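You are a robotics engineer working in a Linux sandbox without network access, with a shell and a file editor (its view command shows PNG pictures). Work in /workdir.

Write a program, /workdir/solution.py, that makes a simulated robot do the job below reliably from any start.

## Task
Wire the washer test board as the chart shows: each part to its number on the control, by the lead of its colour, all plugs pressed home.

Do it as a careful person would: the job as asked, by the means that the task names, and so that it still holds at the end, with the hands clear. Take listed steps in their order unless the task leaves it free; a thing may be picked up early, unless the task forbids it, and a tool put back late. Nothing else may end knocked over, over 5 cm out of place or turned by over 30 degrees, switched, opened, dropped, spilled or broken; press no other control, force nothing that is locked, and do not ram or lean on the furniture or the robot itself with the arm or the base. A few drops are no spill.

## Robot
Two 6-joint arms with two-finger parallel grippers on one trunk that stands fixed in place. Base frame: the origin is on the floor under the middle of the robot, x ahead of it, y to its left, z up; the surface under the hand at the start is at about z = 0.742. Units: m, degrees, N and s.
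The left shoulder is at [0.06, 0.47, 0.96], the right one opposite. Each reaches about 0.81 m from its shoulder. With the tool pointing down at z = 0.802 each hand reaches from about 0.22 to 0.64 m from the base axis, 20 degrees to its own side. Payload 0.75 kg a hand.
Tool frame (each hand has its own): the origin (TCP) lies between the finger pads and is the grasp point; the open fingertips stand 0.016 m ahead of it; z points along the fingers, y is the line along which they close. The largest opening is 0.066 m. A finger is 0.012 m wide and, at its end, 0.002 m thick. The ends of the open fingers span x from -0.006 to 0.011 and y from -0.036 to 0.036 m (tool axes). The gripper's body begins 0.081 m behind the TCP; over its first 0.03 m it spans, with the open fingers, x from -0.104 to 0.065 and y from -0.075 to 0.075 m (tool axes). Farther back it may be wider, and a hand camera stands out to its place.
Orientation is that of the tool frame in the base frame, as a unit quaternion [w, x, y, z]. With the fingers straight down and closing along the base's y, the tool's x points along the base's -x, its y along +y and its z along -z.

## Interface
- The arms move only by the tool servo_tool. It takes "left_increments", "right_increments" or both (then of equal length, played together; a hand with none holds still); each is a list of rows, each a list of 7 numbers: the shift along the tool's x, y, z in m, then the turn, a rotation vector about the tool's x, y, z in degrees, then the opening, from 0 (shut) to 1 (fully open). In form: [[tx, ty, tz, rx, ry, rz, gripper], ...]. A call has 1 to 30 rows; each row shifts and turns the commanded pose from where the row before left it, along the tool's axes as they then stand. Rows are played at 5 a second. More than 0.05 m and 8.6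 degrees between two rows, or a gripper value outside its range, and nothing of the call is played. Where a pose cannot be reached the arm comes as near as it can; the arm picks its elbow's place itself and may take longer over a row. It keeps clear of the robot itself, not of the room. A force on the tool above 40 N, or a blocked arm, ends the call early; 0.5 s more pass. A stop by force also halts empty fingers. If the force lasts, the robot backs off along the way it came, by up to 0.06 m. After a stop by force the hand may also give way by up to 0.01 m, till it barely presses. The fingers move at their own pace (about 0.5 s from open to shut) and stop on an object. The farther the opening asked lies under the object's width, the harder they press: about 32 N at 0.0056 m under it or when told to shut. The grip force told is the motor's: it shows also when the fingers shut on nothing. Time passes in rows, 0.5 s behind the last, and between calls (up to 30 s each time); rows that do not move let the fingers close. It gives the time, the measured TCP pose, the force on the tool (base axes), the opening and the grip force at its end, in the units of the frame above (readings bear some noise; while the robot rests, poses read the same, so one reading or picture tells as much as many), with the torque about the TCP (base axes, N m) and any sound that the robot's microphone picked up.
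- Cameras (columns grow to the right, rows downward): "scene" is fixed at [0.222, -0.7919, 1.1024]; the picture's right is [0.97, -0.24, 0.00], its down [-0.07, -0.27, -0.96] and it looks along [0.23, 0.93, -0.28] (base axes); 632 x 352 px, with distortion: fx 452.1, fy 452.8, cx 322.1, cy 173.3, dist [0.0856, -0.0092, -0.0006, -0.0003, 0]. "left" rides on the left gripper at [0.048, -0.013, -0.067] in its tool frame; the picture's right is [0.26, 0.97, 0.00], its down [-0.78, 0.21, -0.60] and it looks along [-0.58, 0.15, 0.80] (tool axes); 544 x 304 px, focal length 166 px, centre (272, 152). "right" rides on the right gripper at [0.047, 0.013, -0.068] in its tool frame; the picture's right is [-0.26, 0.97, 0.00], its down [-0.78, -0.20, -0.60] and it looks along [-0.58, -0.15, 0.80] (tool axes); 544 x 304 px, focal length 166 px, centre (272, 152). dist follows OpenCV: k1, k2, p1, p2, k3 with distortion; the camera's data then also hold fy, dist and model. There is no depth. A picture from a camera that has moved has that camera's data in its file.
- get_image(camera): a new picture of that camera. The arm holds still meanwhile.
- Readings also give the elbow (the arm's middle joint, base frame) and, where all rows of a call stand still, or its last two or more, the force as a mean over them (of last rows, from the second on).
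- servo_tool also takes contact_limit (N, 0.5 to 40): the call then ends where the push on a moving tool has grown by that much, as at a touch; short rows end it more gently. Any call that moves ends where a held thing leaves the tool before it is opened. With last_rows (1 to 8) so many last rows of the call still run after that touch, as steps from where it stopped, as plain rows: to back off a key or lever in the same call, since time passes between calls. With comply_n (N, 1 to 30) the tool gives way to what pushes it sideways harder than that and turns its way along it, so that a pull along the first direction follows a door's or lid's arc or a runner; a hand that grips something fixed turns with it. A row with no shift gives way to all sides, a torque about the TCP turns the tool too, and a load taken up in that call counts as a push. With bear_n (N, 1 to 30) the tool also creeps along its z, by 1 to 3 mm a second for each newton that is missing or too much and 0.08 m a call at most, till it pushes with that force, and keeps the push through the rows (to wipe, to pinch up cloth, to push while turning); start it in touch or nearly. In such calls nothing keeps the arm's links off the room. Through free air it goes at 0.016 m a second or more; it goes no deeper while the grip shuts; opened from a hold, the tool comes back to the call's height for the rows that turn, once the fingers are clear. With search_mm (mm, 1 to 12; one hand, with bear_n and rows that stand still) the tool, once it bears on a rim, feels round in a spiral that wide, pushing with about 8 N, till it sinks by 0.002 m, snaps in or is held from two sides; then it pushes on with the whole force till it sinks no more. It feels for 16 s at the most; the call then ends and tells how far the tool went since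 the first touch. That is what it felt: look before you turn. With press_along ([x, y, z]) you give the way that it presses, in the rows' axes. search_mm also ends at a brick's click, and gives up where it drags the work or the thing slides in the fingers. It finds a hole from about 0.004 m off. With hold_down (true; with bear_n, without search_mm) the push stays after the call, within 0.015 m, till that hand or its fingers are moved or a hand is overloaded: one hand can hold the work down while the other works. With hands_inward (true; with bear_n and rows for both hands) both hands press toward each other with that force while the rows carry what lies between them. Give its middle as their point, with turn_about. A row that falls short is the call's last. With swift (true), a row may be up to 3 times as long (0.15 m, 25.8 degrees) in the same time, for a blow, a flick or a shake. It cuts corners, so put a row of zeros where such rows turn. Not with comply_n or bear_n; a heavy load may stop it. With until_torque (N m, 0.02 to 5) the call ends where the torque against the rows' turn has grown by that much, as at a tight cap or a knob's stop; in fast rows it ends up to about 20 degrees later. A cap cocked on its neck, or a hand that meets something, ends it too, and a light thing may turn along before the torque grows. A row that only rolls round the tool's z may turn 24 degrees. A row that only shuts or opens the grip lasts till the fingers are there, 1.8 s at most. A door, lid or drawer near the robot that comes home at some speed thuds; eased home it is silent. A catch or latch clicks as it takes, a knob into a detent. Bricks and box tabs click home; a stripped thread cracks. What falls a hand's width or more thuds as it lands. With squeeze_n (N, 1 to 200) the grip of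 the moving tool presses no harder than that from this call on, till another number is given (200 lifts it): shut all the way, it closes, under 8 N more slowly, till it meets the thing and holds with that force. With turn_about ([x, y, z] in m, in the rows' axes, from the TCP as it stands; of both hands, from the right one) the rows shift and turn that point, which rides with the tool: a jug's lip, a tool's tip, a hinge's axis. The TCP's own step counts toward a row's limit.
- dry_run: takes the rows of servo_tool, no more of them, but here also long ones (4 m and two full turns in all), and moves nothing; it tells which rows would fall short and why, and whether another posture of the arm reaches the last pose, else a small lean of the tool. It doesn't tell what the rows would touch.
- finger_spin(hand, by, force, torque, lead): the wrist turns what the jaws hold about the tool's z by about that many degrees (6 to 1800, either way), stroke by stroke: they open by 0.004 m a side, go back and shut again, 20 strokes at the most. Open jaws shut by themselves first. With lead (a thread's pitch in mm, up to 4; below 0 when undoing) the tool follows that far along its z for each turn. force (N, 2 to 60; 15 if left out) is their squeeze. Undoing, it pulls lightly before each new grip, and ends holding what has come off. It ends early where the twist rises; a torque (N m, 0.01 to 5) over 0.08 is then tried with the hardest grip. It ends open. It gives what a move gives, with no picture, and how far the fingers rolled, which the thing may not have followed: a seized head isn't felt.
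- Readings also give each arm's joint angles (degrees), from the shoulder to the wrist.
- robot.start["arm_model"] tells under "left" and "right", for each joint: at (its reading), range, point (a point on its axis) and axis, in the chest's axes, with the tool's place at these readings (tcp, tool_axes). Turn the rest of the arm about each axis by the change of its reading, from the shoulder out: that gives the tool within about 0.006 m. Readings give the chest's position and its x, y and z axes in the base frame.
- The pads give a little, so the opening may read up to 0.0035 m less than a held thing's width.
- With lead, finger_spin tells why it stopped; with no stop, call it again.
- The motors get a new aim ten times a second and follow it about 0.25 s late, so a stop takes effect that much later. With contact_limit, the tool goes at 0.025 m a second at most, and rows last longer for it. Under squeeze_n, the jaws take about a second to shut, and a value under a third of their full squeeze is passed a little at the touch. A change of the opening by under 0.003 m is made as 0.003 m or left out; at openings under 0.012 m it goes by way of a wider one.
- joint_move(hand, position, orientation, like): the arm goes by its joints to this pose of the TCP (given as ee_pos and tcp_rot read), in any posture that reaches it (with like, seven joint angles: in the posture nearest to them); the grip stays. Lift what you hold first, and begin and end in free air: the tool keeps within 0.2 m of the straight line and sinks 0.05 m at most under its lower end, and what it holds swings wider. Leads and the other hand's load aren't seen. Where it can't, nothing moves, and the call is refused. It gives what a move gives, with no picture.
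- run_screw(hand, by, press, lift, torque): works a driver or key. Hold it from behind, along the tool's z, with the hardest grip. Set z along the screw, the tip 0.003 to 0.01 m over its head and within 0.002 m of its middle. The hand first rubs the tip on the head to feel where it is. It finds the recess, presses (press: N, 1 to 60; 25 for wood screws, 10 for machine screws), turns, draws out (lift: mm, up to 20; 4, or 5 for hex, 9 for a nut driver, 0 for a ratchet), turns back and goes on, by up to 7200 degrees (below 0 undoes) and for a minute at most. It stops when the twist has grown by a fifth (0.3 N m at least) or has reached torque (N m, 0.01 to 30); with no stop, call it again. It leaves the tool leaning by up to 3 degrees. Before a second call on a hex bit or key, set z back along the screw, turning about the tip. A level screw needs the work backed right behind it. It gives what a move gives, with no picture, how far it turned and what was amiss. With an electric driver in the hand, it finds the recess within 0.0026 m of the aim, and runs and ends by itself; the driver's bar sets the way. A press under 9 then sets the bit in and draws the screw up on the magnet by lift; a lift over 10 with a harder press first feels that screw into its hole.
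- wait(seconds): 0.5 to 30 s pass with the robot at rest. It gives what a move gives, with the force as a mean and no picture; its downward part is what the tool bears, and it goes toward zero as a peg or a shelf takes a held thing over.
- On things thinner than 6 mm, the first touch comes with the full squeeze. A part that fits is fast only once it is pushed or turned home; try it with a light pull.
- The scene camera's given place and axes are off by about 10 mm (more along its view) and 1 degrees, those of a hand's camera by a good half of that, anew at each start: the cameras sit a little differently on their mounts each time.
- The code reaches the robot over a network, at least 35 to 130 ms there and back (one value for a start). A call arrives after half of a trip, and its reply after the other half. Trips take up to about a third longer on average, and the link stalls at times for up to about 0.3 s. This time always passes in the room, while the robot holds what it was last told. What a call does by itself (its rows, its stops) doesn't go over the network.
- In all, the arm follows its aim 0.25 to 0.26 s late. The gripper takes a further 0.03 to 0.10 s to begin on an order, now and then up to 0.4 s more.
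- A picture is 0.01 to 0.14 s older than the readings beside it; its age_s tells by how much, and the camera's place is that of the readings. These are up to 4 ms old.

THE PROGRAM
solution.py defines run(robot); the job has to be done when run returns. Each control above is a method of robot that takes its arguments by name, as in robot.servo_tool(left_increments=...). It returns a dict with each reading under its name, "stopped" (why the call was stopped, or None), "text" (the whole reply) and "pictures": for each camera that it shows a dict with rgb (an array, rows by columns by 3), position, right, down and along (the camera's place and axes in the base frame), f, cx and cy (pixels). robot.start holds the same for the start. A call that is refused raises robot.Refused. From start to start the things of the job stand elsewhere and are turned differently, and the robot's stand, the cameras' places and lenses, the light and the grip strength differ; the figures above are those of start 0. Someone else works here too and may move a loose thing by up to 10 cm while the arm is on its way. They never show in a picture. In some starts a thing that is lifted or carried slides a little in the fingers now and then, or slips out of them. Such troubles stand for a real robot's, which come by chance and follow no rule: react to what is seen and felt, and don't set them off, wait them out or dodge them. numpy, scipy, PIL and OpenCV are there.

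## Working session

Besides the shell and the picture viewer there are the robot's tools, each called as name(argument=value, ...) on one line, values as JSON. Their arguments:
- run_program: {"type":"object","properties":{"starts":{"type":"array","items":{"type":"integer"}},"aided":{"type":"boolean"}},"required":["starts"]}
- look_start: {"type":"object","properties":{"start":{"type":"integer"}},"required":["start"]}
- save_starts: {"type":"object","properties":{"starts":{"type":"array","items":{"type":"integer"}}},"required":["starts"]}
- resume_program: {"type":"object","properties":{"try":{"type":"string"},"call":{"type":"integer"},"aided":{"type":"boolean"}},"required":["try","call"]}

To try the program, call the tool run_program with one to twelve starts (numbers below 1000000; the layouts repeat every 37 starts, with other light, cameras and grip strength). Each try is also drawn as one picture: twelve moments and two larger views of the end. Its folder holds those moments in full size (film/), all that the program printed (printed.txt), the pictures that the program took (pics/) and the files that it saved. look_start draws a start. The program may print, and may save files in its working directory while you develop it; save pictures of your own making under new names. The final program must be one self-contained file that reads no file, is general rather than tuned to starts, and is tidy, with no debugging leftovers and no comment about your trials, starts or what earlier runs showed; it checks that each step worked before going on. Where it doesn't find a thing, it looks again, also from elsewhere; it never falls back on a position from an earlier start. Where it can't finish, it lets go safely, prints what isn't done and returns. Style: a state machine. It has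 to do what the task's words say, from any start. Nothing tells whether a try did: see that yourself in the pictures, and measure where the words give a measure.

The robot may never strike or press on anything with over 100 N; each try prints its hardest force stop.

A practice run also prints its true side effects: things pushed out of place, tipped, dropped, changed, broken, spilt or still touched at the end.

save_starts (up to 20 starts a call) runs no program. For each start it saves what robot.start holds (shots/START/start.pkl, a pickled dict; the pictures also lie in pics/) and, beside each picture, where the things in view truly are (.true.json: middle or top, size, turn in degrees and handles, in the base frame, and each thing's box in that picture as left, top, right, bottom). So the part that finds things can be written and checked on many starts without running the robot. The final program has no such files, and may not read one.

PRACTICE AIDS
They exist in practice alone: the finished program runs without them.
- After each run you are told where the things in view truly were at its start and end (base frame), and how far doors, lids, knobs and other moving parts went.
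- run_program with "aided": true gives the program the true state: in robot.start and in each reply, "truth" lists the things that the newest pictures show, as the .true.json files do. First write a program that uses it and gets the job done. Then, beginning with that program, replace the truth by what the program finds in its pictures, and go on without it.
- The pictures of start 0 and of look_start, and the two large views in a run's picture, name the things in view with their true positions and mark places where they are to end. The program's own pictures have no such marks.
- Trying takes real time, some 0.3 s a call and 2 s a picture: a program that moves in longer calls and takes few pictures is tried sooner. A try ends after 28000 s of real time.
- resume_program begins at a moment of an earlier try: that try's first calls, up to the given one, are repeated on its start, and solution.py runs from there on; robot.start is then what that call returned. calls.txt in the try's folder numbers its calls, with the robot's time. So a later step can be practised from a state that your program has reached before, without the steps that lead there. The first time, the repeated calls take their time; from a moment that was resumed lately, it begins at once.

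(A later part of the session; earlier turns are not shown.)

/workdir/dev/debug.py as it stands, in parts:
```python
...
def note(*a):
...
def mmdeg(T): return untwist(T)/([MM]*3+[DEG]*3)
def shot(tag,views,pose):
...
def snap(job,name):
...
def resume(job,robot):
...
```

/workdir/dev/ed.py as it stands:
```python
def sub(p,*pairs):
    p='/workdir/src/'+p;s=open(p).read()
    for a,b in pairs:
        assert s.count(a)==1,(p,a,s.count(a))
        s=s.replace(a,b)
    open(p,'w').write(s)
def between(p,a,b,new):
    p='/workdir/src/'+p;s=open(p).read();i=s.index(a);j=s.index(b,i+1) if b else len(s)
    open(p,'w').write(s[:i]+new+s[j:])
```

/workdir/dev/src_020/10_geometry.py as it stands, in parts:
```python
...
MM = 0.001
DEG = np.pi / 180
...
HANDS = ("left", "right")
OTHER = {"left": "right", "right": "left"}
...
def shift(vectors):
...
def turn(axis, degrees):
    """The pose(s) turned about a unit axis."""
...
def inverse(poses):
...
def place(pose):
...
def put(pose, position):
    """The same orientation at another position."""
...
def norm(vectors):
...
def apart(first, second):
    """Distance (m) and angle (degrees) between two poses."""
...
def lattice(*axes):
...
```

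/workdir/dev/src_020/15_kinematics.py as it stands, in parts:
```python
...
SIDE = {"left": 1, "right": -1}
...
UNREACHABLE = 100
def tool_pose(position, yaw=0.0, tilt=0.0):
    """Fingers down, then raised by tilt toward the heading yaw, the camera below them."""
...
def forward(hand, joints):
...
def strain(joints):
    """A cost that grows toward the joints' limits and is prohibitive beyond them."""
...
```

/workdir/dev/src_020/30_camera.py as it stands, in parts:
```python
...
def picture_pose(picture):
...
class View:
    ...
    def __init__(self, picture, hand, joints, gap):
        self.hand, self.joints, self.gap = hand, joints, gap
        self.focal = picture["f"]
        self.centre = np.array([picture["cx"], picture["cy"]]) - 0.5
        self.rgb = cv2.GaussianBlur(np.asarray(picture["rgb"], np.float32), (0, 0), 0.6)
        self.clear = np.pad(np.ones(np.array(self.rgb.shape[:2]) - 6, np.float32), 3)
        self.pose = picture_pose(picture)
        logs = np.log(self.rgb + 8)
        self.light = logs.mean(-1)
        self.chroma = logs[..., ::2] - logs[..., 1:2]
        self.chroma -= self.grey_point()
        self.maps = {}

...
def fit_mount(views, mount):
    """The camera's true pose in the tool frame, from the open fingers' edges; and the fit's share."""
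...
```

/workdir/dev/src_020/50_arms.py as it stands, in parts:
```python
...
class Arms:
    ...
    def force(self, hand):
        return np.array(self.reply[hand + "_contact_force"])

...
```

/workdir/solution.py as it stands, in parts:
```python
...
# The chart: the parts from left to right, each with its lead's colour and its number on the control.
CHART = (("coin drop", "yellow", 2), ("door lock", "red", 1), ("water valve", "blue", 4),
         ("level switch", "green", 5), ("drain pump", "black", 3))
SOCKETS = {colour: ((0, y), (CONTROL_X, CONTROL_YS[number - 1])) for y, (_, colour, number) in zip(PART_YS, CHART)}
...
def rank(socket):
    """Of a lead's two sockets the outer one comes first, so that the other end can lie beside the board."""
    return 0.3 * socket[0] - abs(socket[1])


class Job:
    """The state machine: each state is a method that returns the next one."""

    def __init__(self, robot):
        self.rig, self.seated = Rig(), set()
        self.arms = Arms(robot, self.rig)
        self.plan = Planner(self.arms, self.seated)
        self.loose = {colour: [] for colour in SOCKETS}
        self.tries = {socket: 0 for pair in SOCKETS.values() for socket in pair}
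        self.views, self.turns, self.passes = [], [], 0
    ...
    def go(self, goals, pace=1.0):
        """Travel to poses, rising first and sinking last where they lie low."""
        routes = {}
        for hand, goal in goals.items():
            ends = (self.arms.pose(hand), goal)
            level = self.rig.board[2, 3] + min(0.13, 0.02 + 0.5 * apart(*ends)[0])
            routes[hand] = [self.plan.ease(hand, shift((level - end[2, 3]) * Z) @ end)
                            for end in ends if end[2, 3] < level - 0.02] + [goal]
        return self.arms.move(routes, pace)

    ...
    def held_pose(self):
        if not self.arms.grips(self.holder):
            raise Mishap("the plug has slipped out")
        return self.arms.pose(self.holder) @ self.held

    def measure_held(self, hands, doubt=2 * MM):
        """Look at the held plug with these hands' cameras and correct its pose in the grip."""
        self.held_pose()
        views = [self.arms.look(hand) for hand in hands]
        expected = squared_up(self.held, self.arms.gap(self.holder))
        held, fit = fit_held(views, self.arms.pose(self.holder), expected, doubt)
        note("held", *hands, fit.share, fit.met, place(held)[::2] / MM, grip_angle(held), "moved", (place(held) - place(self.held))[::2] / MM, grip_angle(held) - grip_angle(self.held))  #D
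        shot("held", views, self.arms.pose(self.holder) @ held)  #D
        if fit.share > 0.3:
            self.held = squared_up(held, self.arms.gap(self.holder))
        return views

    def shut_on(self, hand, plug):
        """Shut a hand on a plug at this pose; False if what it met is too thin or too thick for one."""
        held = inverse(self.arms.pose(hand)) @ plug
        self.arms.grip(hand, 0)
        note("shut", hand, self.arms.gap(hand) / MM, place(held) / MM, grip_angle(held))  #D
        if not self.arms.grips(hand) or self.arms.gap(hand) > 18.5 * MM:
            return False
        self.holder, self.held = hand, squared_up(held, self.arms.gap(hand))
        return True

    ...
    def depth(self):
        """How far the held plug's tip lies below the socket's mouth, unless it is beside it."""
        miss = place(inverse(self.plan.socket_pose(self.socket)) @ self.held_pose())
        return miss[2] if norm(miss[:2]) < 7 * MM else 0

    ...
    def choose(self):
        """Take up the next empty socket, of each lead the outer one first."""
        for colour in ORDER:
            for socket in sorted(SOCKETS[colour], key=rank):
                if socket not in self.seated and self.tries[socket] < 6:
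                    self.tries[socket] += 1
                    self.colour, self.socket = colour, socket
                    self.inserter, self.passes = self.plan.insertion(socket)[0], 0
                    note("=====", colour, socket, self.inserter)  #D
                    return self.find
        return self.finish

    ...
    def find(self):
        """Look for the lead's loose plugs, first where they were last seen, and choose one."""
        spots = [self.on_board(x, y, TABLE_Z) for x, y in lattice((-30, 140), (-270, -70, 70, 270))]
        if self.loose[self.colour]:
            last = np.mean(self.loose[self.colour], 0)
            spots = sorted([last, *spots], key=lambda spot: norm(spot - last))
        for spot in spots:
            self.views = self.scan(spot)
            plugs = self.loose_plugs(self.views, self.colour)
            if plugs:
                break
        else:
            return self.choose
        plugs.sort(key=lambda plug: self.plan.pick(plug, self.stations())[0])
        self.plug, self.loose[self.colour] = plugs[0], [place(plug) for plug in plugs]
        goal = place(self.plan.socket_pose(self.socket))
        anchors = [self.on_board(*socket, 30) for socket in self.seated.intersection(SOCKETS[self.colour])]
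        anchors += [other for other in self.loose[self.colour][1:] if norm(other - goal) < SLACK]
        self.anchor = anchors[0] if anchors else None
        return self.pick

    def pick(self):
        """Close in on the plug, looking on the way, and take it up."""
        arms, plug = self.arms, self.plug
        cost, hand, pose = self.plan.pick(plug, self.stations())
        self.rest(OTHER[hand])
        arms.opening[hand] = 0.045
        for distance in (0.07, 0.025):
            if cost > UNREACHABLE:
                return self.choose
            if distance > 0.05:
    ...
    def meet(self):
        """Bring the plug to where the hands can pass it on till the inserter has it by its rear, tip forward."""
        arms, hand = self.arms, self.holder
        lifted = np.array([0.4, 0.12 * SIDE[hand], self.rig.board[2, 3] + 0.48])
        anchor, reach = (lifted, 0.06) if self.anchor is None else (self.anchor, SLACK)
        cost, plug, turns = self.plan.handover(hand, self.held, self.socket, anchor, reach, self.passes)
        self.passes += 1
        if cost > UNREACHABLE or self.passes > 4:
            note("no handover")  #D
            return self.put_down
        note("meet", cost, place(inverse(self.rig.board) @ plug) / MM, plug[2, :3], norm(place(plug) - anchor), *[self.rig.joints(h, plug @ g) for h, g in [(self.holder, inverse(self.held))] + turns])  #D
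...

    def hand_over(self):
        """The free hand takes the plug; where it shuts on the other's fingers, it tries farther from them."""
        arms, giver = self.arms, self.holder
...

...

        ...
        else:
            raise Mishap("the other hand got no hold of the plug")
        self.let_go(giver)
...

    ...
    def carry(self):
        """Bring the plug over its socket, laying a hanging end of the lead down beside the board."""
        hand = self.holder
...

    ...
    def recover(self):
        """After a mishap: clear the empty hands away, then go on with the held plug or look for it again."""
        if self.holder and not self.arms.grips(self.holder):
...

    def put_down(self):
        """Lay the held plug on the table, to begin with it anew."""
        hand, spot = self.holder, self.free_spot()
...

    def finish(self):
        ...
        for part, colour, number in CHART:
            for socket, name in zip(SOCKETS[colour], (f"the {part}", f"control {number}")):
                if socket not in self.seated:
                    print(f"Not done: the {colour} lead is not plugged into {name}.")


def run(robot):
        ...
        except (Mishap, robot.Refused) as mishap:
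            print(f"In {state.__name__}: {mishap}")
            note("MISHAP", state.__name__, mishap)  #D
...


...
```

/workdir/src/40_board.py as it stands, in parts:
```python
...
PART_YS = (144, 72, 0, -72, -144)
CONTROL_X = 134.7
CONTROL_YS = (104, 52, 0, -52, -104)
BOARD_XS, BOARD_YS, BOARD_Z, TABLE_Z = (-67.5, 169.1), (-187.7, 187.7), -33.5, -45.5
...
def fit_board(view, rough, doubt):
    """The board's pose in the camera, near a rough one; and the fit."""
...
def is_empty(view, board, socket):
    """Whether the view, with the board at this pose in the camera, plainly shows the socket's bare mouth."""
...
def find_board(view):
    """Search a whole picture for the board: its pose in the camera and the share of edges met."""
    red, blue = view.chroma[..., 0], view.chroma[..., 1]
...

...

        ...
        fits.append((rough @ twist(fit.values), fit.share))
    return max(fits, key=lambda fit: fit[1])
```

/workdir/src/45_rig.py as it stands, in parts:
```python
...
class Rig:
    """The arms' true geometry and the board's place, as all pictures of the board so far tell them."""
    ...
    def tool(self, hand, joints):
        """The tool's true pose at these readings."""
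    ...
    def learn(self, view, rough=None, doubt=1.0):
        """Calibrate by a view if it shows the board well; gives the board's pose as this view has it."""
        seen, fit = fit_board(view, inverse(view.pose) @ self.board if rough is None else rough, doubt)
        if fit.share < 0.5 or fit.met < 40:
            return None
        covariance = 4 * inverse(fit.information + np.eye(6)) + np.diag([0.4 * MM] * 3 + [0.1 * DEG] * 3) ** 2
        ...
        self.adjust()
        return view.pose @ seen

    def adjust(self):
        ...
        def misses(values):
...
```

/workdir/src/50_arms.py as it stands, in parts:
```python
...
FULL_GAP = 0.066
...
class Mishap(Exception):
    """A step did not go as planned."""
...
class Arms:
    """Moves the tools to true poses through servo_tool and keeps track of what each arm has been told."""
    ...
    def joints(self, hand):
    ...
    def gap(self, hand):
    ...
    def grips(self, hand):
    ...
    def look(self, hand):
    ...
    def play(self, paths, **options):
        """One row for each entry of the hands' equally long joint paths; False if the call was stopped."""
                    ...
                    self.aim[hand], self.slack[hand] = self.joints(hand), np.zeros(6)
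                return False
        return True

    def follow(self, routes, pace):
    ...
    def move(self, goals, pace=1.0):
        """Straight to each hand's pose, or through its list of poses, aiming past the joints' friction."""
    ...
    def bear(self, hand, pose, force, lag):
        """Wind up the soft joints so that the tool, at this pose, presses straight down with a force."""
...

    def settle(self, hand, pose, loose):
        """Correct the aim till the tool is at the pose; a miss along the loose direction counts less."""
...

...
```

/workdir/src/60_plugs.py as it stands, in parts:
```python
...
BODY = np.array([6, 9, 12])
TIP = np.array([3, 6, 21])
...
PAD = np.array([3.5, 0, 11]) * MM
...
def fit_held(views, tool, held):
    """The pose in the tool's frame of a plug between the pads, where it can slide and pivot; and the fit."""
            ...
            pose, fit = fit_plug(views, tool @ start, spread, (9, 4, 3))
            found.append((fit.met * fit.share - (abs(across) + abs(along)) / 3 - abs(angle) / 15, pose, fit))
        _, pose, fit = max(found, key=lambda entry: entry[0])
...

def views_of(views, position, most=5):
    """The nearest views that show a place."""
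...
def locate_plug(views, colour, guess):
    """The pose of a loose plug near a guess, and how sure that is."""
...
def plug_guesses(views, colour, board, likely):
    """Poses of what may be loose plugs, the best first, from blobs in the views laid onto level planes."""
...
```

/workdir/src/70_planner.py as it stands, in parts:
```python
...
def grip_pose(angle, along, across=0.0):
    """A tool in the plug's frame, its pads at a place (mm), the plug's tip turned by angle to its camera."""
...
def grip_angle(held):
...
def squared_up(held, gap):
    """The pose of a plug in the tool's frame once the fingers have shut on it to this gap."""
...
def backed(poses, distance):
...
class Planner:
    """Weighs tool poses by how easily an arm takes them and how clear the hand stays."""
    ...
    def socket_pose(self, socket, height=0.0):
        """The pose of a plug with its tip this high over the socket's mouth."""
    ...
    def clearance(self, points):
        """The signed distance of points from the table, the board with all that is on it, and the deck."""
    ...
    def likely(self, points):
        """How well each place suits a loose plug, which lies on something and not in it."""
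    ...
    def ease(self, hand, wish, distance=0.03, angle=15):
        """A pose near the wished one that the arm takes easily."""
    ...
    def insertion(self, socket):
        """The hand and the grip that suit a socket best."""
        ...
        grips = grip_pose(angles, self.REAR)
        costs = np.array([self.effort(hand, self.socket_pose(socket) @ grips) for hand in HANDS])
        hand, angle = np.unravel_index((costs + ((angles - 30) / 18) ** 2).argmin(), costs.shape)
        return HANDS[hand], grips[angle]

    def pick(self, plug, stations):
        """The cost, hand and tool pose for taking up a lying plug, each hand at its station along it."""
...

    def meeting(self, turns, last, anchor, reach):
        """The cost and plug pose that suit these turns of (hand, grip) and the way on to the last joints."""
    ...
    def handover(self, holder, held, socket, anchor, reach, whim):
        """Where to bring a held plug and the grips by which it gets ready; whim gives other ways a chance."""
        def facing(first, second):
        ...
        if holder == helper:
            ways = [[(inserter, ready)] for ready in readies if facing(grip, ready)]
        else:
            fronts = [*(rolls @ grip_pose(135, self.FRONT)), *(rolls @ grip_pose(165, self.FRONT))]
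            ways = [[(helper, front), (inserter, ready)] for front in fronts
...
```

View /workdir/view/h2.png

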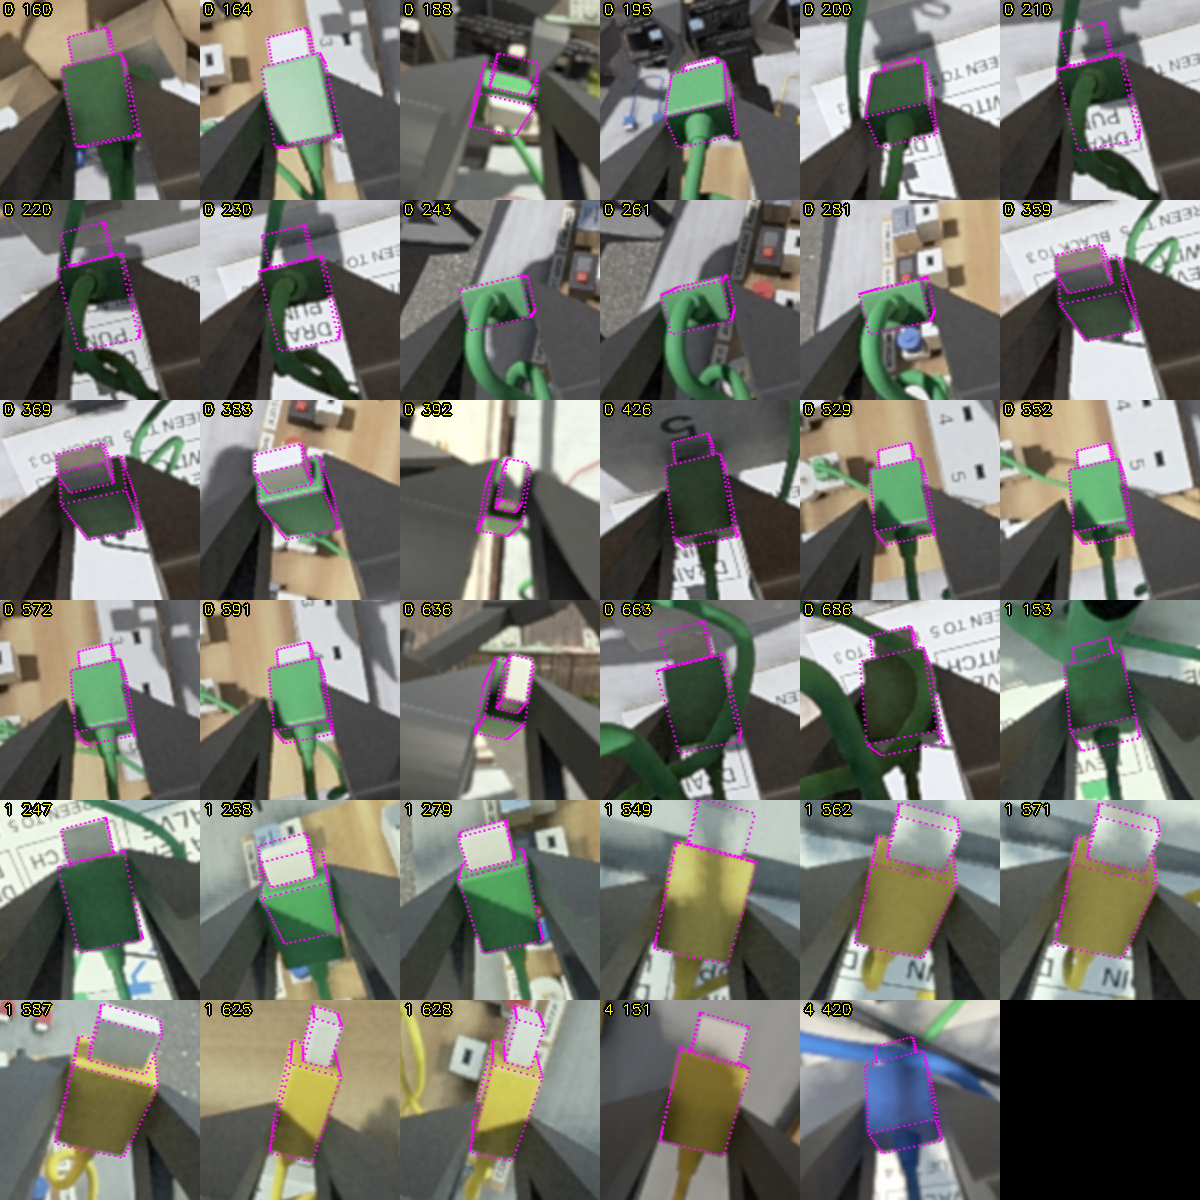

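```bash
cd /workdir && python3 - <<'EOF'
exec(open('dev/ed.py').read())
sub('60_plugs.py',("fit.met * fit.share - (abs(across) + abs(along)) / 3 - abs(angle) / 15","fit.share - (abs(across) + abs(along)) / 300 - abs(angle) / 1500"))
sub('70_planner.py',
('''        costs = np.array([self.effort(hand, self.socket_pose(socket) @ grips) for hand in HANDS])
''','''        costs = np.array([self.effort(hand, self.socket_pose(socket) @ grips) - SIDE[hand] * socket[1] / 40
                          for hand in HANDS])
'''))
between('70_planner.py','    def pick(self','    def meeting','''    def pick(self, plug, stations, near=None):
        """The cost, hand and tool pose for taking up a lying plug, each hand at its station along it."""
        upright = max((plug @ turn(Z, roll) for roll in range(0, 360, 90)), key=lambda pose: pose[2, 0])
        on_edge = abs(plug[2, 1]) > abs(plug[2, 0])
        upright = shift(np.clip(7.5 * MM - self.clearance(place(plug)[None])[0], -MM, 3 * MM) * Z) @ upright
        angle, lean, flip = lattice(np.arange(45, 136, 7.5), np.arange(-30, 31, 5), (0, 180)).T
        options = []
        for hand, station in stations.items():
            pads = upright @ shift(station * MM * Z) @ turn(Z, lean) @ turn(Y, -angle)
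            poses = shift(np.abs(lean)[:, None] * 0.12 * MM * Z) @ pads @ turn(Z, flip) @ shift(-PAD)
            costs = (self.effort(hand, poses) + strain(self.rig.joints(hand, backed(poses, 0.04))) / 4
                     + (lean / 15) ** 2 + 20 * np.maximum(0, 0.8 + poses[:, 2, 2]))
            if station == self.FRONT:
                costs += ((angle - 110) / 20) ** 2 + UNREACHABLE * (angle < 90) + 3 * on_edge * (angle < 120)
            else:
                costs += ((angle - 80) / 30) ** 2 + flip / 150
            if near is not None:
                costs += (apart(poses, near)[1] / 30) ** 2
            options.append((costs.min(), hand, poses[costs.argmin()]))
        return min(options, key=lambda option: option[0])

''')
sub('70_planner.py',('''            ways = [[(inserter, ready)] for ready in readies if facing(grip, ready)]
''','''            ways = [[(inserter, ready)] for ready in readies if facing(grip, ready)]
            ways = ways or [[(inserter, rear)] for rear in rolls @ grip_pose(45, self.REAR) if facing(grip, rear)]
'''))
EOF
cat > src/80_job.py <<'EOF'


# ---------------------------------------------------------------- the job

# The chart: the parts from left to right, each with its lead's colour and its number on the control.
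CHART = (("coin drop", "yellow", 2), ("door lock", "red", 1), ("water valve", "blue", 4),
         ("level switch", "green", 5), ("drain pump", "black", 3))
SOCKETS = {colour: ((0, y), (CONTROL_X, CONTROL_YS[number - 1])) for y, (_, colour, number) in zip(PART_YS, CHART)}
ORDER = ("green", "yellow", "red", "black", "blue")
OPEN = 0.032
SLACK = 0.2
SURE, POSSIBLE = 0.62, 0.48


def rank(socket):
    """Of a lead's two sockets the outer one comes first, so that the other end can lie beside the board."""
    return 0.3 * socket[0] - abs(socket[1])


class Job:
    """The state machine: each state is a method that returns the next one."""

    def __init__(self, robot):
        self.rig, self.seated = Rig(), set()
        self.arms = Arms(robot, self.rig)
        self.plan = Planner(self.arms, self.seated)
        self.loose = {colour: [] for colour in SOCKETS}
        self.tries = {socket: 0 for pair in SOCKETS.values() for socket in pair}
        self.views, self.turns, self.misses, self.passes = [], [], [], 0
        self.colour = self.socket = self.inserter = None
        self.plug = self.anchor = self.holder = self.held = None

    # Moving about

    def on_board(self, x, y, z):
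        return carry(self.rig.board, np.array([[x, y, z]]) * MM)[0]

    def rest_pose(self, hand):
        return tool_pose([0.3, 0.38 * SIDE[hand], 1.02])

    def go(self, goals, pace=1.0):
        """Travel to poses, rising first and sinking last where they lie low."""
        routes = {}
        for hand, goal in goals.items():
            ends = (self.arms.pose(hand), goal)
            level = 0.785 + min(0.13, 0.02 + 0.5 * apart(*ends)[0])
            routes[hand] = [self.plan.ease(hand, shift((level - end[2, 3]) * Z) @ end)
                            for end in ends if end[2, 3] < level - 0.02] + [goal]
        self.arms.move(routes, pace)

    def rest(self, *hands):
        goals = {hand: self.rest_pose(hand) for hand in hands}
        goals = {hand: pose for hand, pose in goals.items() if apart(self.arms.pose(hand), pose)[0] > 0.05}
        if goals:
            self.go(goals)

    # Looking

    def look_from(self, hand, wish):
        self.go({hand: self.plan.ease(hand, wish)})
        return self.arms.look(hand)

    def scan(self, spot):
        """Three views onto a spot, by the nearer hand."""
        hand = "left" if spot[1] > 0 else "right"
        self.rest(OTHER[hand])
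        self.arms.opening[hand] = FULL_GAP
        return [self.look_from(hand, backed(tool_pose(spot, -70 * SIDE[hand], tilt) @ turn(X, lean), 0.17))
                for tilt, lean in ((0, 15), (20, 0), (0, -15))]

    def first_sight(self, hand):
        """Find where the camera sits on this hand, and with it the board."""
        arms, rig, views = self.arms, self.rig, [self.arms.look(hand)]
        told = inverse(forward(hand, views[0].joints)) @ views[0].told_pose
        for x, y in ((0.3, 0.2), (0.37, 0.05), (0.42, -0.05), (0.32, 0), (0.42, 0.14), (0.34, -0.1)):
            arms.move({hand: tool_pose([x, y * SIDE[hand], 1.03])})
            views.append(arms.look(hand))
            if len(views) > 2:
                rig.mount[hand], share = fit_mount(views, told)
                view = arms.look(hand)
                seen = share > 0.4 and rig.learn(view, find_board(view))
                note("mount", hand, share, seen)  #D
                if seen:
                    return
                del rig.mount[hand]
        raise Mishap("the board was not found")

    def loose_plugs(self, views, colour):
        """The poses of the loose plugs of this colour that the views show best, and how sure that is."""
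        found = [locate_plug(views_of(views, place(guess)) or views, colour, guess)
                 for guess in plug_guesses(views, colour, self.rig.board, self.plan.likely)]
        if not found:
            return [], 0
        poses, sureness = (np.array(part) for part in zip(*found))
        sureness -= 0.3 * (1 - self.plan.likely(place(poses)))
        sureness -= 0.04 * sum(norm(place(poses) - miss) < 0.015 for miss in self.misses)
        note("seen", colour, *[np.r_[place(inverse(self.rig.board) @ p) / MM, s * 100] for p, s in zip(poses, sureness)])  #D
        plugs = []
        for index in np.argsort(-sureness)[:(sureness > sureness.max() - 0.08).sum()]:
            if all(norm(place(poses[index] - other)) > 0.016 for other in plugs):
                plugs.append(poses[index])
        return plugs[:2 - len(self.seated.intersection(SOCKETS[colour]))], sureness.max()

    # Holding

    def held_pose(self):
        if not self.arms.grips(self.holder):
            raise Mishap("the plug has slipped out")
        return self.arms.pose(self.holder) @ self.held

    def measure_held(self, hands):
        """Look at the held plug with these hands' cameras and correct its pose in the grip."""
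        self.held_pose()
        views = [self.arms.look(hand) for hand in hands]
        expected = squared_up(self.held, self.arms.gap(self.holder))
        held, fit = fit_held(views, self.arms.pose(self.holder), expected)
        note("held", *hands, fit.share, fit.met, place(held)[::2] / MM, grip_angle(held), "moved", (place(held) - place(self.held))[::2] / MM, grip_angle(held) - grip_angle(self.held))  #D
        shot("held", views, self.arms.pose(self.holder) @ held)  #D
        if fit.share > 0.3:
            self.held = squared_up(held, self.arms.gap(self.holder))
        return views

    def shut_on(self, hand, plug):
        """Shut a hand on a plug at this pose; False if what it met is too thin or too thick for one."""
        held = inverse(self.arms.pose(hand)) @ plug
        self.arms.grip(hand, 0)
        note("shut", hand, self.arms.gap(hand) / MM, place(held) / MM, grip_angle(held))  #D
        if not self.arms.grips(hand) or self.arms.gap(hand) > 18.5 * MM:
            return False
        self.holder, self.held = hand, squared_up(held, self.arms.gap(hand))
        return True

    def let_go(self, hand, distance=0.05):
        self.arms.grip(hand, OPEN)
        if hand == self.holder:
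            self.holder = None
        self.arms.move({hand: backed(self.arms.pose(hand), distance)}, 0.6)

    def ready(self):
        """Whether the plug is held so that it can be pressed home: by its rear, and at a good angle."""
        pads = carry(inverse(self.held), PAD[None])[0] / MM
        effort = self.plan.effort(self.holder, self.plan.socket_pose(self.socket) @ inverse(self.held))
        return (self.arms.gap(self.holder) > 14 * MM and norm(pads[:2]) < 5.5 and pads[2] < 4
                and 5 < grip_angle(self.held) < 70 and effort < 20)

    def free_spot(self, distance):
        """A place on the table this far outward of the lead's outer socket, clear of the other leads' plugs."""
        x, y = min(SOCKETS[self.colour], key=rank)
        others = [plug for colour, plugs in self.loose.items() if colour != self.colour for plug in plugs]
        spots = [self.on_board(ahead, np.sign(y) * max(240, abs(y) + distance), TABLE_Z)
                 for ahead in range(0, 140, 20)]
        return max(spots, key=lambda spot: min([0.1] + [norm(spot - other) for other in others])
                   - 0.3 * norm(spot - self.on_board(30 + x / 2, y, 0)))

    # Plugging in

    def depth(self):
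        """How far the held plug's tip lies below the socket's mouth, unless it is beside it."""
        miss = place(inverse(self.plan.socket_pose(self.socket)) @ self.held_pose())
        return miss[2] if norm(miss[:2]) < 7 * MM else 0

    def press_home(self, hover):
        """From just over the mouth, press the plug in, feeling for the mouth if it misses; True if it snaps."""
        arms, hand = self.arms, self.holder
        lag, pose = arms.lag(hand), shift(-6 * MM * Z) @ hover
        arms.sounds.discard("snap")
        for force in (2, 9):
            arms.bear(hand, pose, force, lag)
            note("pressed", force, "snap" in arms.sounds, mmdeg(inverse(self.plan.socket_pose(self.socket)) @ self.held_pose()), np.array(arms.reply[hand + "_contact_force"]))  #D
        if self.depth() < 2.3 * MM:
            arms.bear(hand, pose, 0, lag)
            arms.play({hand: [arms.aim[hand]] * 4}, bear_n=9, search_mm=4, press_along=(-pose[2, :3]).tolist())
            note("pressed", 9, "search", "snap" in arms.sounds, mmdeg(inverse(self.plan.socket_pose(self.socket)) @ self.held_pose()), np.array(arms.reply[hand + "_contact_force"]))  #D
            arms.forget_aim(hand)
            pose = shift(place(self.held_pose() @ shift(TIP * Z * MM) - pose @ self.held @ shift(TIP * Z * MM))) @ pose
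        for force in (13, 19, 25, 30):
            if "snap" in arms.sounds or self.depth() < (force - 8) / 6 * MM and self.depth() < 2.5 * MM:
                break
            pose = shift((arms.pose(hand)[2, 3] - pose[2, 3] - 2 * MM) * Z) @ pose
            arms.bear(hand, pose, force, lag)
            note("pressed", force, "snap" in arms.sounds, mmdeg(inverse(self.plan.socket_pose(self.socket)) @ self.held_pose()), np.array(arms.reply[hand + "_contact_force"]))  #D
        arms.bear(hand, shift((arms.pose(hand)[2, 3] - pose[2, 3]) * Z) @ pose, -4, lag)
        return "snap" in arms.sounds

    # States

    def survey(self):
        """Calibrate the cameras and the arms on the board, and note where the leads lie."""
        arms, rig, views = self.arms, self.rig, []
        arms.opening = {hand: FULL_GAP for hand in HANDS}
        arms.move({hand: self.rest_pose(hand) for hand in HANDS})
        for hand, side in SIDE.items():
            self.first_sight(hand)
            for x, y, z, yaw, tilt, roll in ((30, 100, 160, 30, -5, 0), (0, 60, 130, -15, 25, 0),
                                             (70, 80, 170, -70, 0, 0), (-20, 120, 250, -80, 70, 100),
                                             (60, 200, 250, -110, 60, 140), (130, 230, 150, -80, 5, 0),
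                                             (30, 260, 140, -95, 0, 0), (-50, 230, 150, -60, 0, 0)):
                wish = tool_pose(np.array([x, y * side, z]) * MM, yaw * side, tilt) @ turn(Z, -roll * side)
                views.append(self.look_from(hand, rig.board @ wish))
                rig.learn(views[-1], doubt=4)
            note("survey", hand, len(rig.sightings[hand]))  #D
            self.rest(hand)
        for view in views:
            view.pose = rig.tool(view.hand, view.joints) @ rig.mount[view.hand]
        for colour in SOCKETS:
            self.loose[colour] = [place(plug) for plug in self.loose_plugs(views, colour)[0]]
        return self.choose

    def choose(self):
        """Take up the next empty socket, of each lead the outer one first."""
        if "pop" in self.arms.sounds:
            return self.inspect
        for most in (3, 6):
            for colour in ORDER:
                for socket in sorted(SOCKETS[colour], key=rank):
                    if socket not in self.seated and self.tries[socket] < most:
                        self.tries[socket] += 1
                        self.colour, self.socket = colour, socket
                        self.inserter, self.passes = self.plan.insertion(socket)[0], 0
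                        note("=====", colour, socket, self.inserter)  #D
                        return self.find
        return self.inspect if self.socket else self.finish

    def find(self):
        """Look for the lead's loose plugs, first where they were last seen, and choose one."""
        spots = [self.on_board(x, y, TABLE_Z) for x, y in lattice((-30, 140), (-290, -90, 90, 290))]
        if self.loose[self.colour]:
            last = np.mean(self.loose[self.colour], 0)
            spots = sorted([last, *spots], key=lambda spot: norm(spot - last))
        finds = []
        while spots and len(finds) < 12:
            spot = spots.pop(0)
            views = self.scan(spot)
            plugs, sureness = self.loose_plugs(views, self.colour)
            finds.append((sureness, spot, plugs, views))
            if sureness > SURE and min(norm(place(plug) - spot) for plug in plugs) < 0.08:
                break
            if sureness > POSSIBLE and all(norm(place(plugs[0]) - find[1]) > 0.035 for find in finds):
                spots.insert(0, place(plugs[0]))
        sureness, _, plugs, self.views = max(finds, key=lambda find: find[0])
        if sureness < POSSIBLE:
            return self.choose
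        plugs.sort(key=lambda plug: self.plan.pick(plug, self.stations())[0])
        self.plug, self.loose[self.colour] = plugs[0], [place(plug) for plug in plugs]
        goal = place(self.plan.socket_pose(self.socket))
        anchors = [self.on_board(*socket, 30) for socket in self.seated.intersection(SOCKETS[self.colour])]
        anchors += [other for other in self.loose[self.colour][1:] if norm(other - goal) < SLACK]
        self.anchor = anchors[0] if anchors else None
        return self.pick

    def stations(self):
        return {self.inserter: Planner.REAR, OTHER[self.inserter]: Planner.FRONT}

    def pick(self):
        """Close in on the plug, looking on the way, and take it up."""
        arms, plug = self.arms, self.plug
        cost, hand, pose = self.plan.pick(plug, self.stations())
        self.misses.append(place(plug))
        self.rest(OTHER[hand])
        arms.opening[hand] = 0.045
        for distance in (0.07, 0.025):
            if cost > UNREACHABLE:
                return self.choose
            if distance > 0.05:
                self.go({hand: backed(pose, distance)})
            else:
                arms.move({hand: backed(pose, distance)}, 0.6)
            self.views = [arms.look(hand), *self.views[:3]]
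            plug, sureness = locate_plug(self.views, self.colour, plug)
            shot("pick", self.views[:1], plug)  #D
            cost, hand, pose = self.plan.pick(plug, {hand: self.stations()[hand]}, pose)
            note("pick", hand, sureness, cost, place(inverse(self.rig.board) @ plug) / MM, plug[2, :3] / DEG, mmdeg(inverse(plug) @ pose)[3:])  #D
            if sureness < POSSIBLE:
                return self.choose
        arms.opening[hand] = (2 * np.abs(pose[:3, 1] @ plug[:3, :3]) @ BODY + 9) * MM
        arms.move({hand: backed(pose, 0.012)}, 0.4)
        arms.move({hand: pose}, 0.3)
        arms.settle(hand, pose, pose[:3, 1])
        if not self.shut_on(hand, plug):
            self.let_go(hand)
            return self.choose
        arms.move({hand: backed(pose, 0.06)}, 0.5)
        self.measure_held([hand])
        self.misses.pop()
        return self.meet

    def meet(self):
        """Bring the plug to where the hands can pass it on till the inserter has it by its rear, tip forward."""
        arms, hand = self.arms, self.holder
        lifted = np.array([0.4, 0.12 * SIDE[hand], self.rig.board[2, 3] + 0.48])
        anchor, reach = (lifted, 0.06) if self.anchor is None else (self.anchor, SLACK)
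        cost, plug, turns = self.plan.handover(hand, self.held, self.socket, anchor, reach, self.passes)
        self.passes += 1
        if cost > UNREACHABLE or self.passes > 4:
            note("no handover")  #D
            return self.put_down
        note("meet", cost, place(inverse(self.rig.board) @ plug) / MM, plug[2, :3], norm(place(plug) - anchor), *[self.rig.joints(h, plug @ g) for h, g in [(self.holder, inverse(self.held))] + turns])  #D
        self.plug, self.turns = plug, list(turns)
        pose = plug @ inverse(self.held)
        rise = shift(max(0, pose[2, 3] - arms.pose(hand)[2, 3]) * 0.7 * Z) @ arms.pose(hand)
        arms.move({hand: [self.plan.ease(hand, rise, angle=30), pose]}, 0.8)
        return self.hand_over

    def hand_over(self):
        """The free hand takes the plug; where it shuts on the other's fingers, it tries farther from them."""
        arms, giver = self.arms, self.holder
        hand, grip = self.turns.pop(0)

        def goal(spacing=0.0):
            plug = self.held_pose()
            plug = plug @ turn(Z, 0 if plug[:3, 0] @ self.plug[:3, 0] > 0 else 180)
            return plug @ shift(-np.sign(grip[2, 2]) * spacing * Z) @ grip

        arms.opening[hand] = OPEN
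        distance, angle = apart(arms.pose(hand), goal())
        route = [backed(goal(), 0.03)]
        if distance > 0.12 or angle > 70:
            route = [backed(arms.pose(hand), 0.04)] * int(distance < 0.12) + [backed(goal(), 0.09)] + route
        arms.move({hand: route})
        self.measure_held(HANDS)
        for spacing in np.array([0, 2, 4]) * MM:
            arms.move({hand: goal(spacing)}, 0.3)
            arms.settle(hand, goal(spacing), goal()[:3, 1])
            if self.shut_on(hand, self.held_pose()):
                break
            arms.grip(hand, OPEN)
        else:
            raise Mishap("the other hand got no hold of the plug")
        self.let_go(giver)
        if self.turns:
            return self.hand_over
        self.measure_held(HANDS)
        arms.move({giver: [backed(arms.pose(giver), 0.05), self.rest_pose(giver)]})
        return self.carry if self.ready() else self.meet

    def carry(self):
        """Bring the plug over its socket, laying a hanging end of the lead down beside the board."""
        hand = self.holder
        hover = self.plan.socket_pose(self.socket, 0.03) @ inverse(self.held)
        route = [shift(0.07 * Z) @ hover]
        if self.anchor is None:
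            spot = self.free_spot(210)
            self.anchor = self.free_spot(170)
            self.arms.move({hand: [self.plan.ease(hand, shift(0.08 * Z) @ self.arms.pose(hand)),
                                   self.plan.ease(hand, put(hover, spot + 0.42 * Z), 0.02, 40)]}, 0.6)
            route = [put(hover, spot + 0.16 * Z)] + route
        self.loose[self.colour] = [self.anchor]
        self.arms.move({hand: [*(self.plan.ease(hand, pose, 0.02, 25) for pose in route), hover]}, 0.6)
        return self.insert

    def insert(self):
        """Line the plug's tip up with the socket's mouth and press it home."""
        arms, hand = self.arms, self.holder
        for _ in range(4):
            view, = self.measure_held([hand])
            if not self.ready():
                break
            self.rig.learn(view)
            for height in (0.012, 0.003):
                pose = self.plan.socket_pose(self.socket, height) @ inverse(self.held)
                arms.move({hand: pose}, 0.3)
            arms.settle(hand, pose, Z)
            shot("hover", [arms.look(hand)], arms.pose(hand) @ self.held)  #D
            note("hover", mmdeg(inverse(self.plan.socket_pose(self.socket)) @ arms.pose(hand) @ self.held), arms.joints(hand))  #D
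            if self.press_home(pose):
                self.seated.add(self.socket)
                self.let_go(hand)
                return self.choose
            shot("pressed", [arms.look(hand)], arms.pose(hand) @ self.held)  #D
            arms.move({hand: shift(0.025 * Z) @ pose}, 0.3)
        return self.meet

    def inspect(self):
        """Look over the board for sockets that have lost their plugs."""
        self.arms.sounds.discard("pop")
        self.socket = None
        for y in (70, -70):
            for view in self.scan(self.on_board(60, y, 0)):
                board, _ = fit_board(view, inverse(view.pose) @ self.rig.board, 2)
                self.seated -= {socket for socket in self.seated if is_empty(view, board, socket)}
        note("inspected", len(self.seated))  #D
        return self.choose

    def recover(self):
        """After a mishap: clear the empty hands away, then go on with the held plug or look for it again."""
        if self.holder and not self.arms.grips(self.holder):
            fallen = place(self.arms.pose(self.holder)) * [1, 1, 0] + self.on_board(0, 0, TABLE_Z) * Z
            self.holder, self.loose[self.colour] = None, [fallen]
        for hand in HANDS:
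            if hand != self.holder and apart(self.arms.pose(hand), self.rest_pose(hand))[0] > 0.05:
                self.let_go(hand, 0.08)
                self.rest(hand)
        return self.meet if self.holder else self.choose if self.colour else self.survey

    def put_down(self):
        """Lay the held plug on the table, to begin with it anew."""
        hand, spot = self.holder, self.free_spot(120)
        self.rest(OTHER[hand])
        self.go({hand: self.plan.ease(hand, tool_pose(spot + 0.045 * Z), 0.003, 30)}, 0.6)
        self.let_go(hand)
        self.loose[self.colour] = [spot]
        return self.choose

    def finish(self):
        """End with both hands empty and clear of the work."""
        if self.holder:
            self.put_down()
        self.rest(*HANDS)

    def report(self):
        for part, colour, number in CHART:
            for socket, name in zip(SOCKETS[colour], (f"the {part}", f"control {number}")):
                if socket not in self.seated:
                    print(f"Not done: the {colour} lead is not plugged into {name}.")


def run(robot):
    job = Job(robot)
    state, mishaps = job.survey, 0
    state = resume(job, robot) or state  #D
    while state:
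        snap(job, state.__name__)  #D
        try:
            state = state()
        except (Mishap, robot.Refused) as mishap:
            print(f"In {state.__name__}: {mishap}")
            note("MISHAP", state.__name__, mishap)  #D
            mishaps += 1
            state = job.recover if mishaps < 20 else job.finish if mishaps < 24 else None
    job.report()
EOF
python3 - <<'EOF'
exec(open('/workdir/dev/ed.py').read())
sub('50_arms.py',('''    def settle(self''','''    def forget_aim(self, hand):
        """After the arm has felt its own way, nudge it into a stop, which sets its aim to where it is."""
        if not self.reply["stopped"]:
            sinking = self.rig.joints(hand, shift(-3 * MM * Z) @ self.pose(hand)) - self.joints(hand)
            self.play({hand: [self.aim[hand] + sinking]}, contact_limit=0.5)

    def settle(self'''))
sub('30_camera.py',("self.pose = picture_pose(picture)","self.pose = self.told_pose = picture_pose(picture)"))
sub('40_board.py',('''the board: its pose in the camera and the share of edges met."""''','''the board; gives its pose in the camera."""'''),("return max(fits, key=lambda fit: fit[1])","return max(fits, key=lambda fit: fit[1])[0]"))
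sub('45_rig.py',('''well; gives the board's pose as this view has it."""''','''well; tells whether it did."""'''),("            return None","            return False"),("        return view.pose @ seen\n","        return True\n"))
EOF
grep mount runs/020_*/trace.txt | cut -c1-70; sed -n 78,84p runs/020_start1/calls.txt | cut -c1-100;  python3 - <<'EOF'
import pickle
for s in (0,1):
  L,N=pickle.load(open(f'/workdir/runs/020_start{s}/log.pkl','rb'));print([(n[2]) for n in N if n[0]=='state' and n[1]=='insert'])
EOF
```

```text
runs/020_start0/trace.txt:7 t5 mount left 0.896 0.656
runs/020_start0/trace.txt:28 t33 mount right 0.922 0.727
runs/020_start1/trace.txt:7 t6 mount left 0.891 0.71
runs/020_start1/trace.txt:28 t35 mount right 0.897 0.733
runs/020_start19/trace.txt:7 t5 mount left 0.917 0.68
runs/020_start19/trace.txt:28 t33 mount right 0.927 0.765
runs/020_start3/trace.txt:7 t6 mount left 0.871 0.689
runs/020_start3/trace.txt:28 t34 mount right 0.867 0.753
runs/020_start35/trace.txt:7 t5 mount left 0.903 0.739
runs/020_start35/trace.txt:28 t33 mount right 0.886 0.713
runs/020_start4/trace.txt:7 t5 mount left 0.917 0.697
runs/020_start4/trace.txt:28 t33 mount right 0.9 0.68
78 113.2 s servo_tool
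79 119.6 s servo_tool
80 124.2 s servo_tool
81 124.3 s get_image
82 125.9 s servo_tool
83 126.8 s servo_tool
84 126.8 s get_image
[78, 199, 334, 405, 647]
[80, 140, 212, 344, 390, 457, 537, 652, 695, 782, 838, 983, 1033]
```

```bash
cd /workdir && sed -i 's/seen = share > 0.4 and/seen = share > 0.6 and/' src/80_job.py && python3 dev/build.py --debug --set 'Job.choose=Job.meet=lambda s:None' --resume runs/020_start1 140
```

```text
resume state insert log index 140
1440 lines
```

resume_program(try="020_start1", call=140, aided=true)

```text
start 1: the program ran to its end; ended at 258 s after 17 calls; force stops 0; side effects: none; picture: runs/021_start1/film.png
truly, at the start (base frame, m): yellow lead middle [0.626, 0.43, 0.736]; yellow plug middle [0.578, 0.335, 0.739], turned 166.0 degrees; yellow plug middle [0.625, 0.324, 0.739], turned 166.0 degrees; red lead middle [0.43, -0.321, 0.736]; red plug middle [0.426, -0.216, 0.739], turned -11.0 degrees; red plug middle [0.473, -0.225, 0.739], turned -11.0 degrees; blue lead middle [0.4, 0.426, 0.736]; blue plug middle [0.356, 0.33, 0.739], turned 169.0 degrees; blue plug middle [0.403, 0.32, 0.739], turned 169.0 degrees; green lead middle [0.56, -0.347, 0.736]; green plug middle [0.549, -0.241, 0.739], turned -7.0 degrees; green plug middle [0.597, -0.248, 0.739], turned -7.0 degrees; black lead middle [0.487, 0.439, 0.736]; black plug middle [0.471, 0.334, 0.739], turned -176.0 degrees; black plug middle [0.519, 0.338, 0.739], turned -176.0 degrees
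truly, at the end (base frame, m): yellow lead middle [0.626, 0.43, 0.736]; yellow plug middle [0.578, 0.335, 0.739], turned 166.0 degrees; yellow plug middle [0.625, 0.324, 0.739], turned 166.0 degrees; red lead middle [0.43, -0.321, 0.736]; red plug middle [0.426, -0.216, 0.739], turned -11.0 degrees; red plug middle [0.473, -0.225, 0.739], turned -11.0 degrees; blue lead middle [0.4, 0.426, 0.736]; blue plug middle [0.356, 0.33, 0.739], turned 169.0 degrees; blue plug middle [0.403, 0.32, 0.739], turned 169.0 degrees; green lead middle [0.572, -0.033, 0.813]; green plug middle [0.472, -0.029, 0.791], turned 96.0 degrees; green plug middle [0.609, -0.048, 0.791], turned 96.0 degrees; black lead middle [0.487, 0.439, 0.736]; black plug middle [0.471, 0.334, 0.739], turned -176.0 degrees; black plug middle [0.519, 0.338, 0.739], turned -176.0 degrees; wiring chart middle [0.805, 0.026, 0.866], turned -80.0 degrees
Not done: the yellow lead is not plugged into the coin drop.
Not done: the yellow lead is not plugged into control 2.
Not done: the red lead is not plugged into the door lock.
Not done: the red lead is not plugged into control 1.
Not done: the blue lead is not plugged into the water valve.
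Not done: the blue lead is not plugged into control 4.
Not done: the black lead is not plugged into the drain pump.
Not done: the black lead is not plugged into control 3.
real 76 s, cpu 0 s, pics 2
```

```bash
cd /workdir && cut -c1-150 runs/021_start1/trace.txt; tail -18 runs/021_start1/calls.txt | tr '\n' ';'
```

```text
1 t219 held right 0.672 64.5 [5.2 13.8] 46.8 moved [-0.1 0.3] 1.92
6 t223 hover [-1.0 0.1 -2.6 -0.1 -0.3 -0.1] [45 60 51 -45 40 67]
7 t225 pressed 2 False [-0.7 -1.3 0.3 -0.2 -0.0 0.3] [2.0 2.2 3.3]
8 t226 pressed 9 False [-0.7 -1.1 0.5 -0.2 -0.1 0.7] [-3.0 -2.0 12.0]
10 t246 pressed 9 search False [-0.3 0.1 7.3 -0.7 -2.2 0.5] [-0.3 0.3 11.7]
11 t246 STOP stopped in row 1 (right hand): the force on the tool changed by as much as was asked; the commanded pose now lies on the row's line, as f
12 t249 pressed 13 False [-0.3 0.1 7.3 -0.1 -0.7 0.3] [-0.2 0.5 11.1]
13 t250 pressed 19 False [-0.2 0.1 7.6 -0.0 -0.7 0.2] [3.2 1.4 15.5]
14 t252 pressed 25 True [0.6 -0.2 9.7 0.4 -0.4 0.4] [1.7 0.9 19.3]
140 218.6 s servo_tool;141 218.7 s get_image;142 220.3 s servo_tool;143 221.1 s servo_tool;144 221.9 s servo_tool;145 222.7 s servo_tool;146 222.8 s get_image;147 224.7 s servo_tool;148 226.1 s servo_tool;149 227.9 s servo_tool;150 245.5 s servo_tool;151 246.5 s servo_tool;152 248.7 s servo_tool;153 250.1 s servo_tool;154 251.5 s servo_tool;155 254.9 s servo_tool;156 256.2 s servo_tool;157 257.6 s servo_tool;
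```

```bash
cd /workdir && python3 - <<'EOF'
import pickle
L,N=pickle.load(open(f'/workdir/runs/021_start1/log.pkl','rb'));print([l for l in L[10][2]['text'].splitlines() if not l.startswith(('left_','right_','chest'))])
EOF
python3 dev/build.py --debug; cp -r src dev/src_022
```

```text
['time: 245.5', "right joints allow a turn about the tool's z of: [100.0, -250.0]", 'the right tool went since the first touch: [-0.002, -0.0018, -0.0067]']
1435 lines
```

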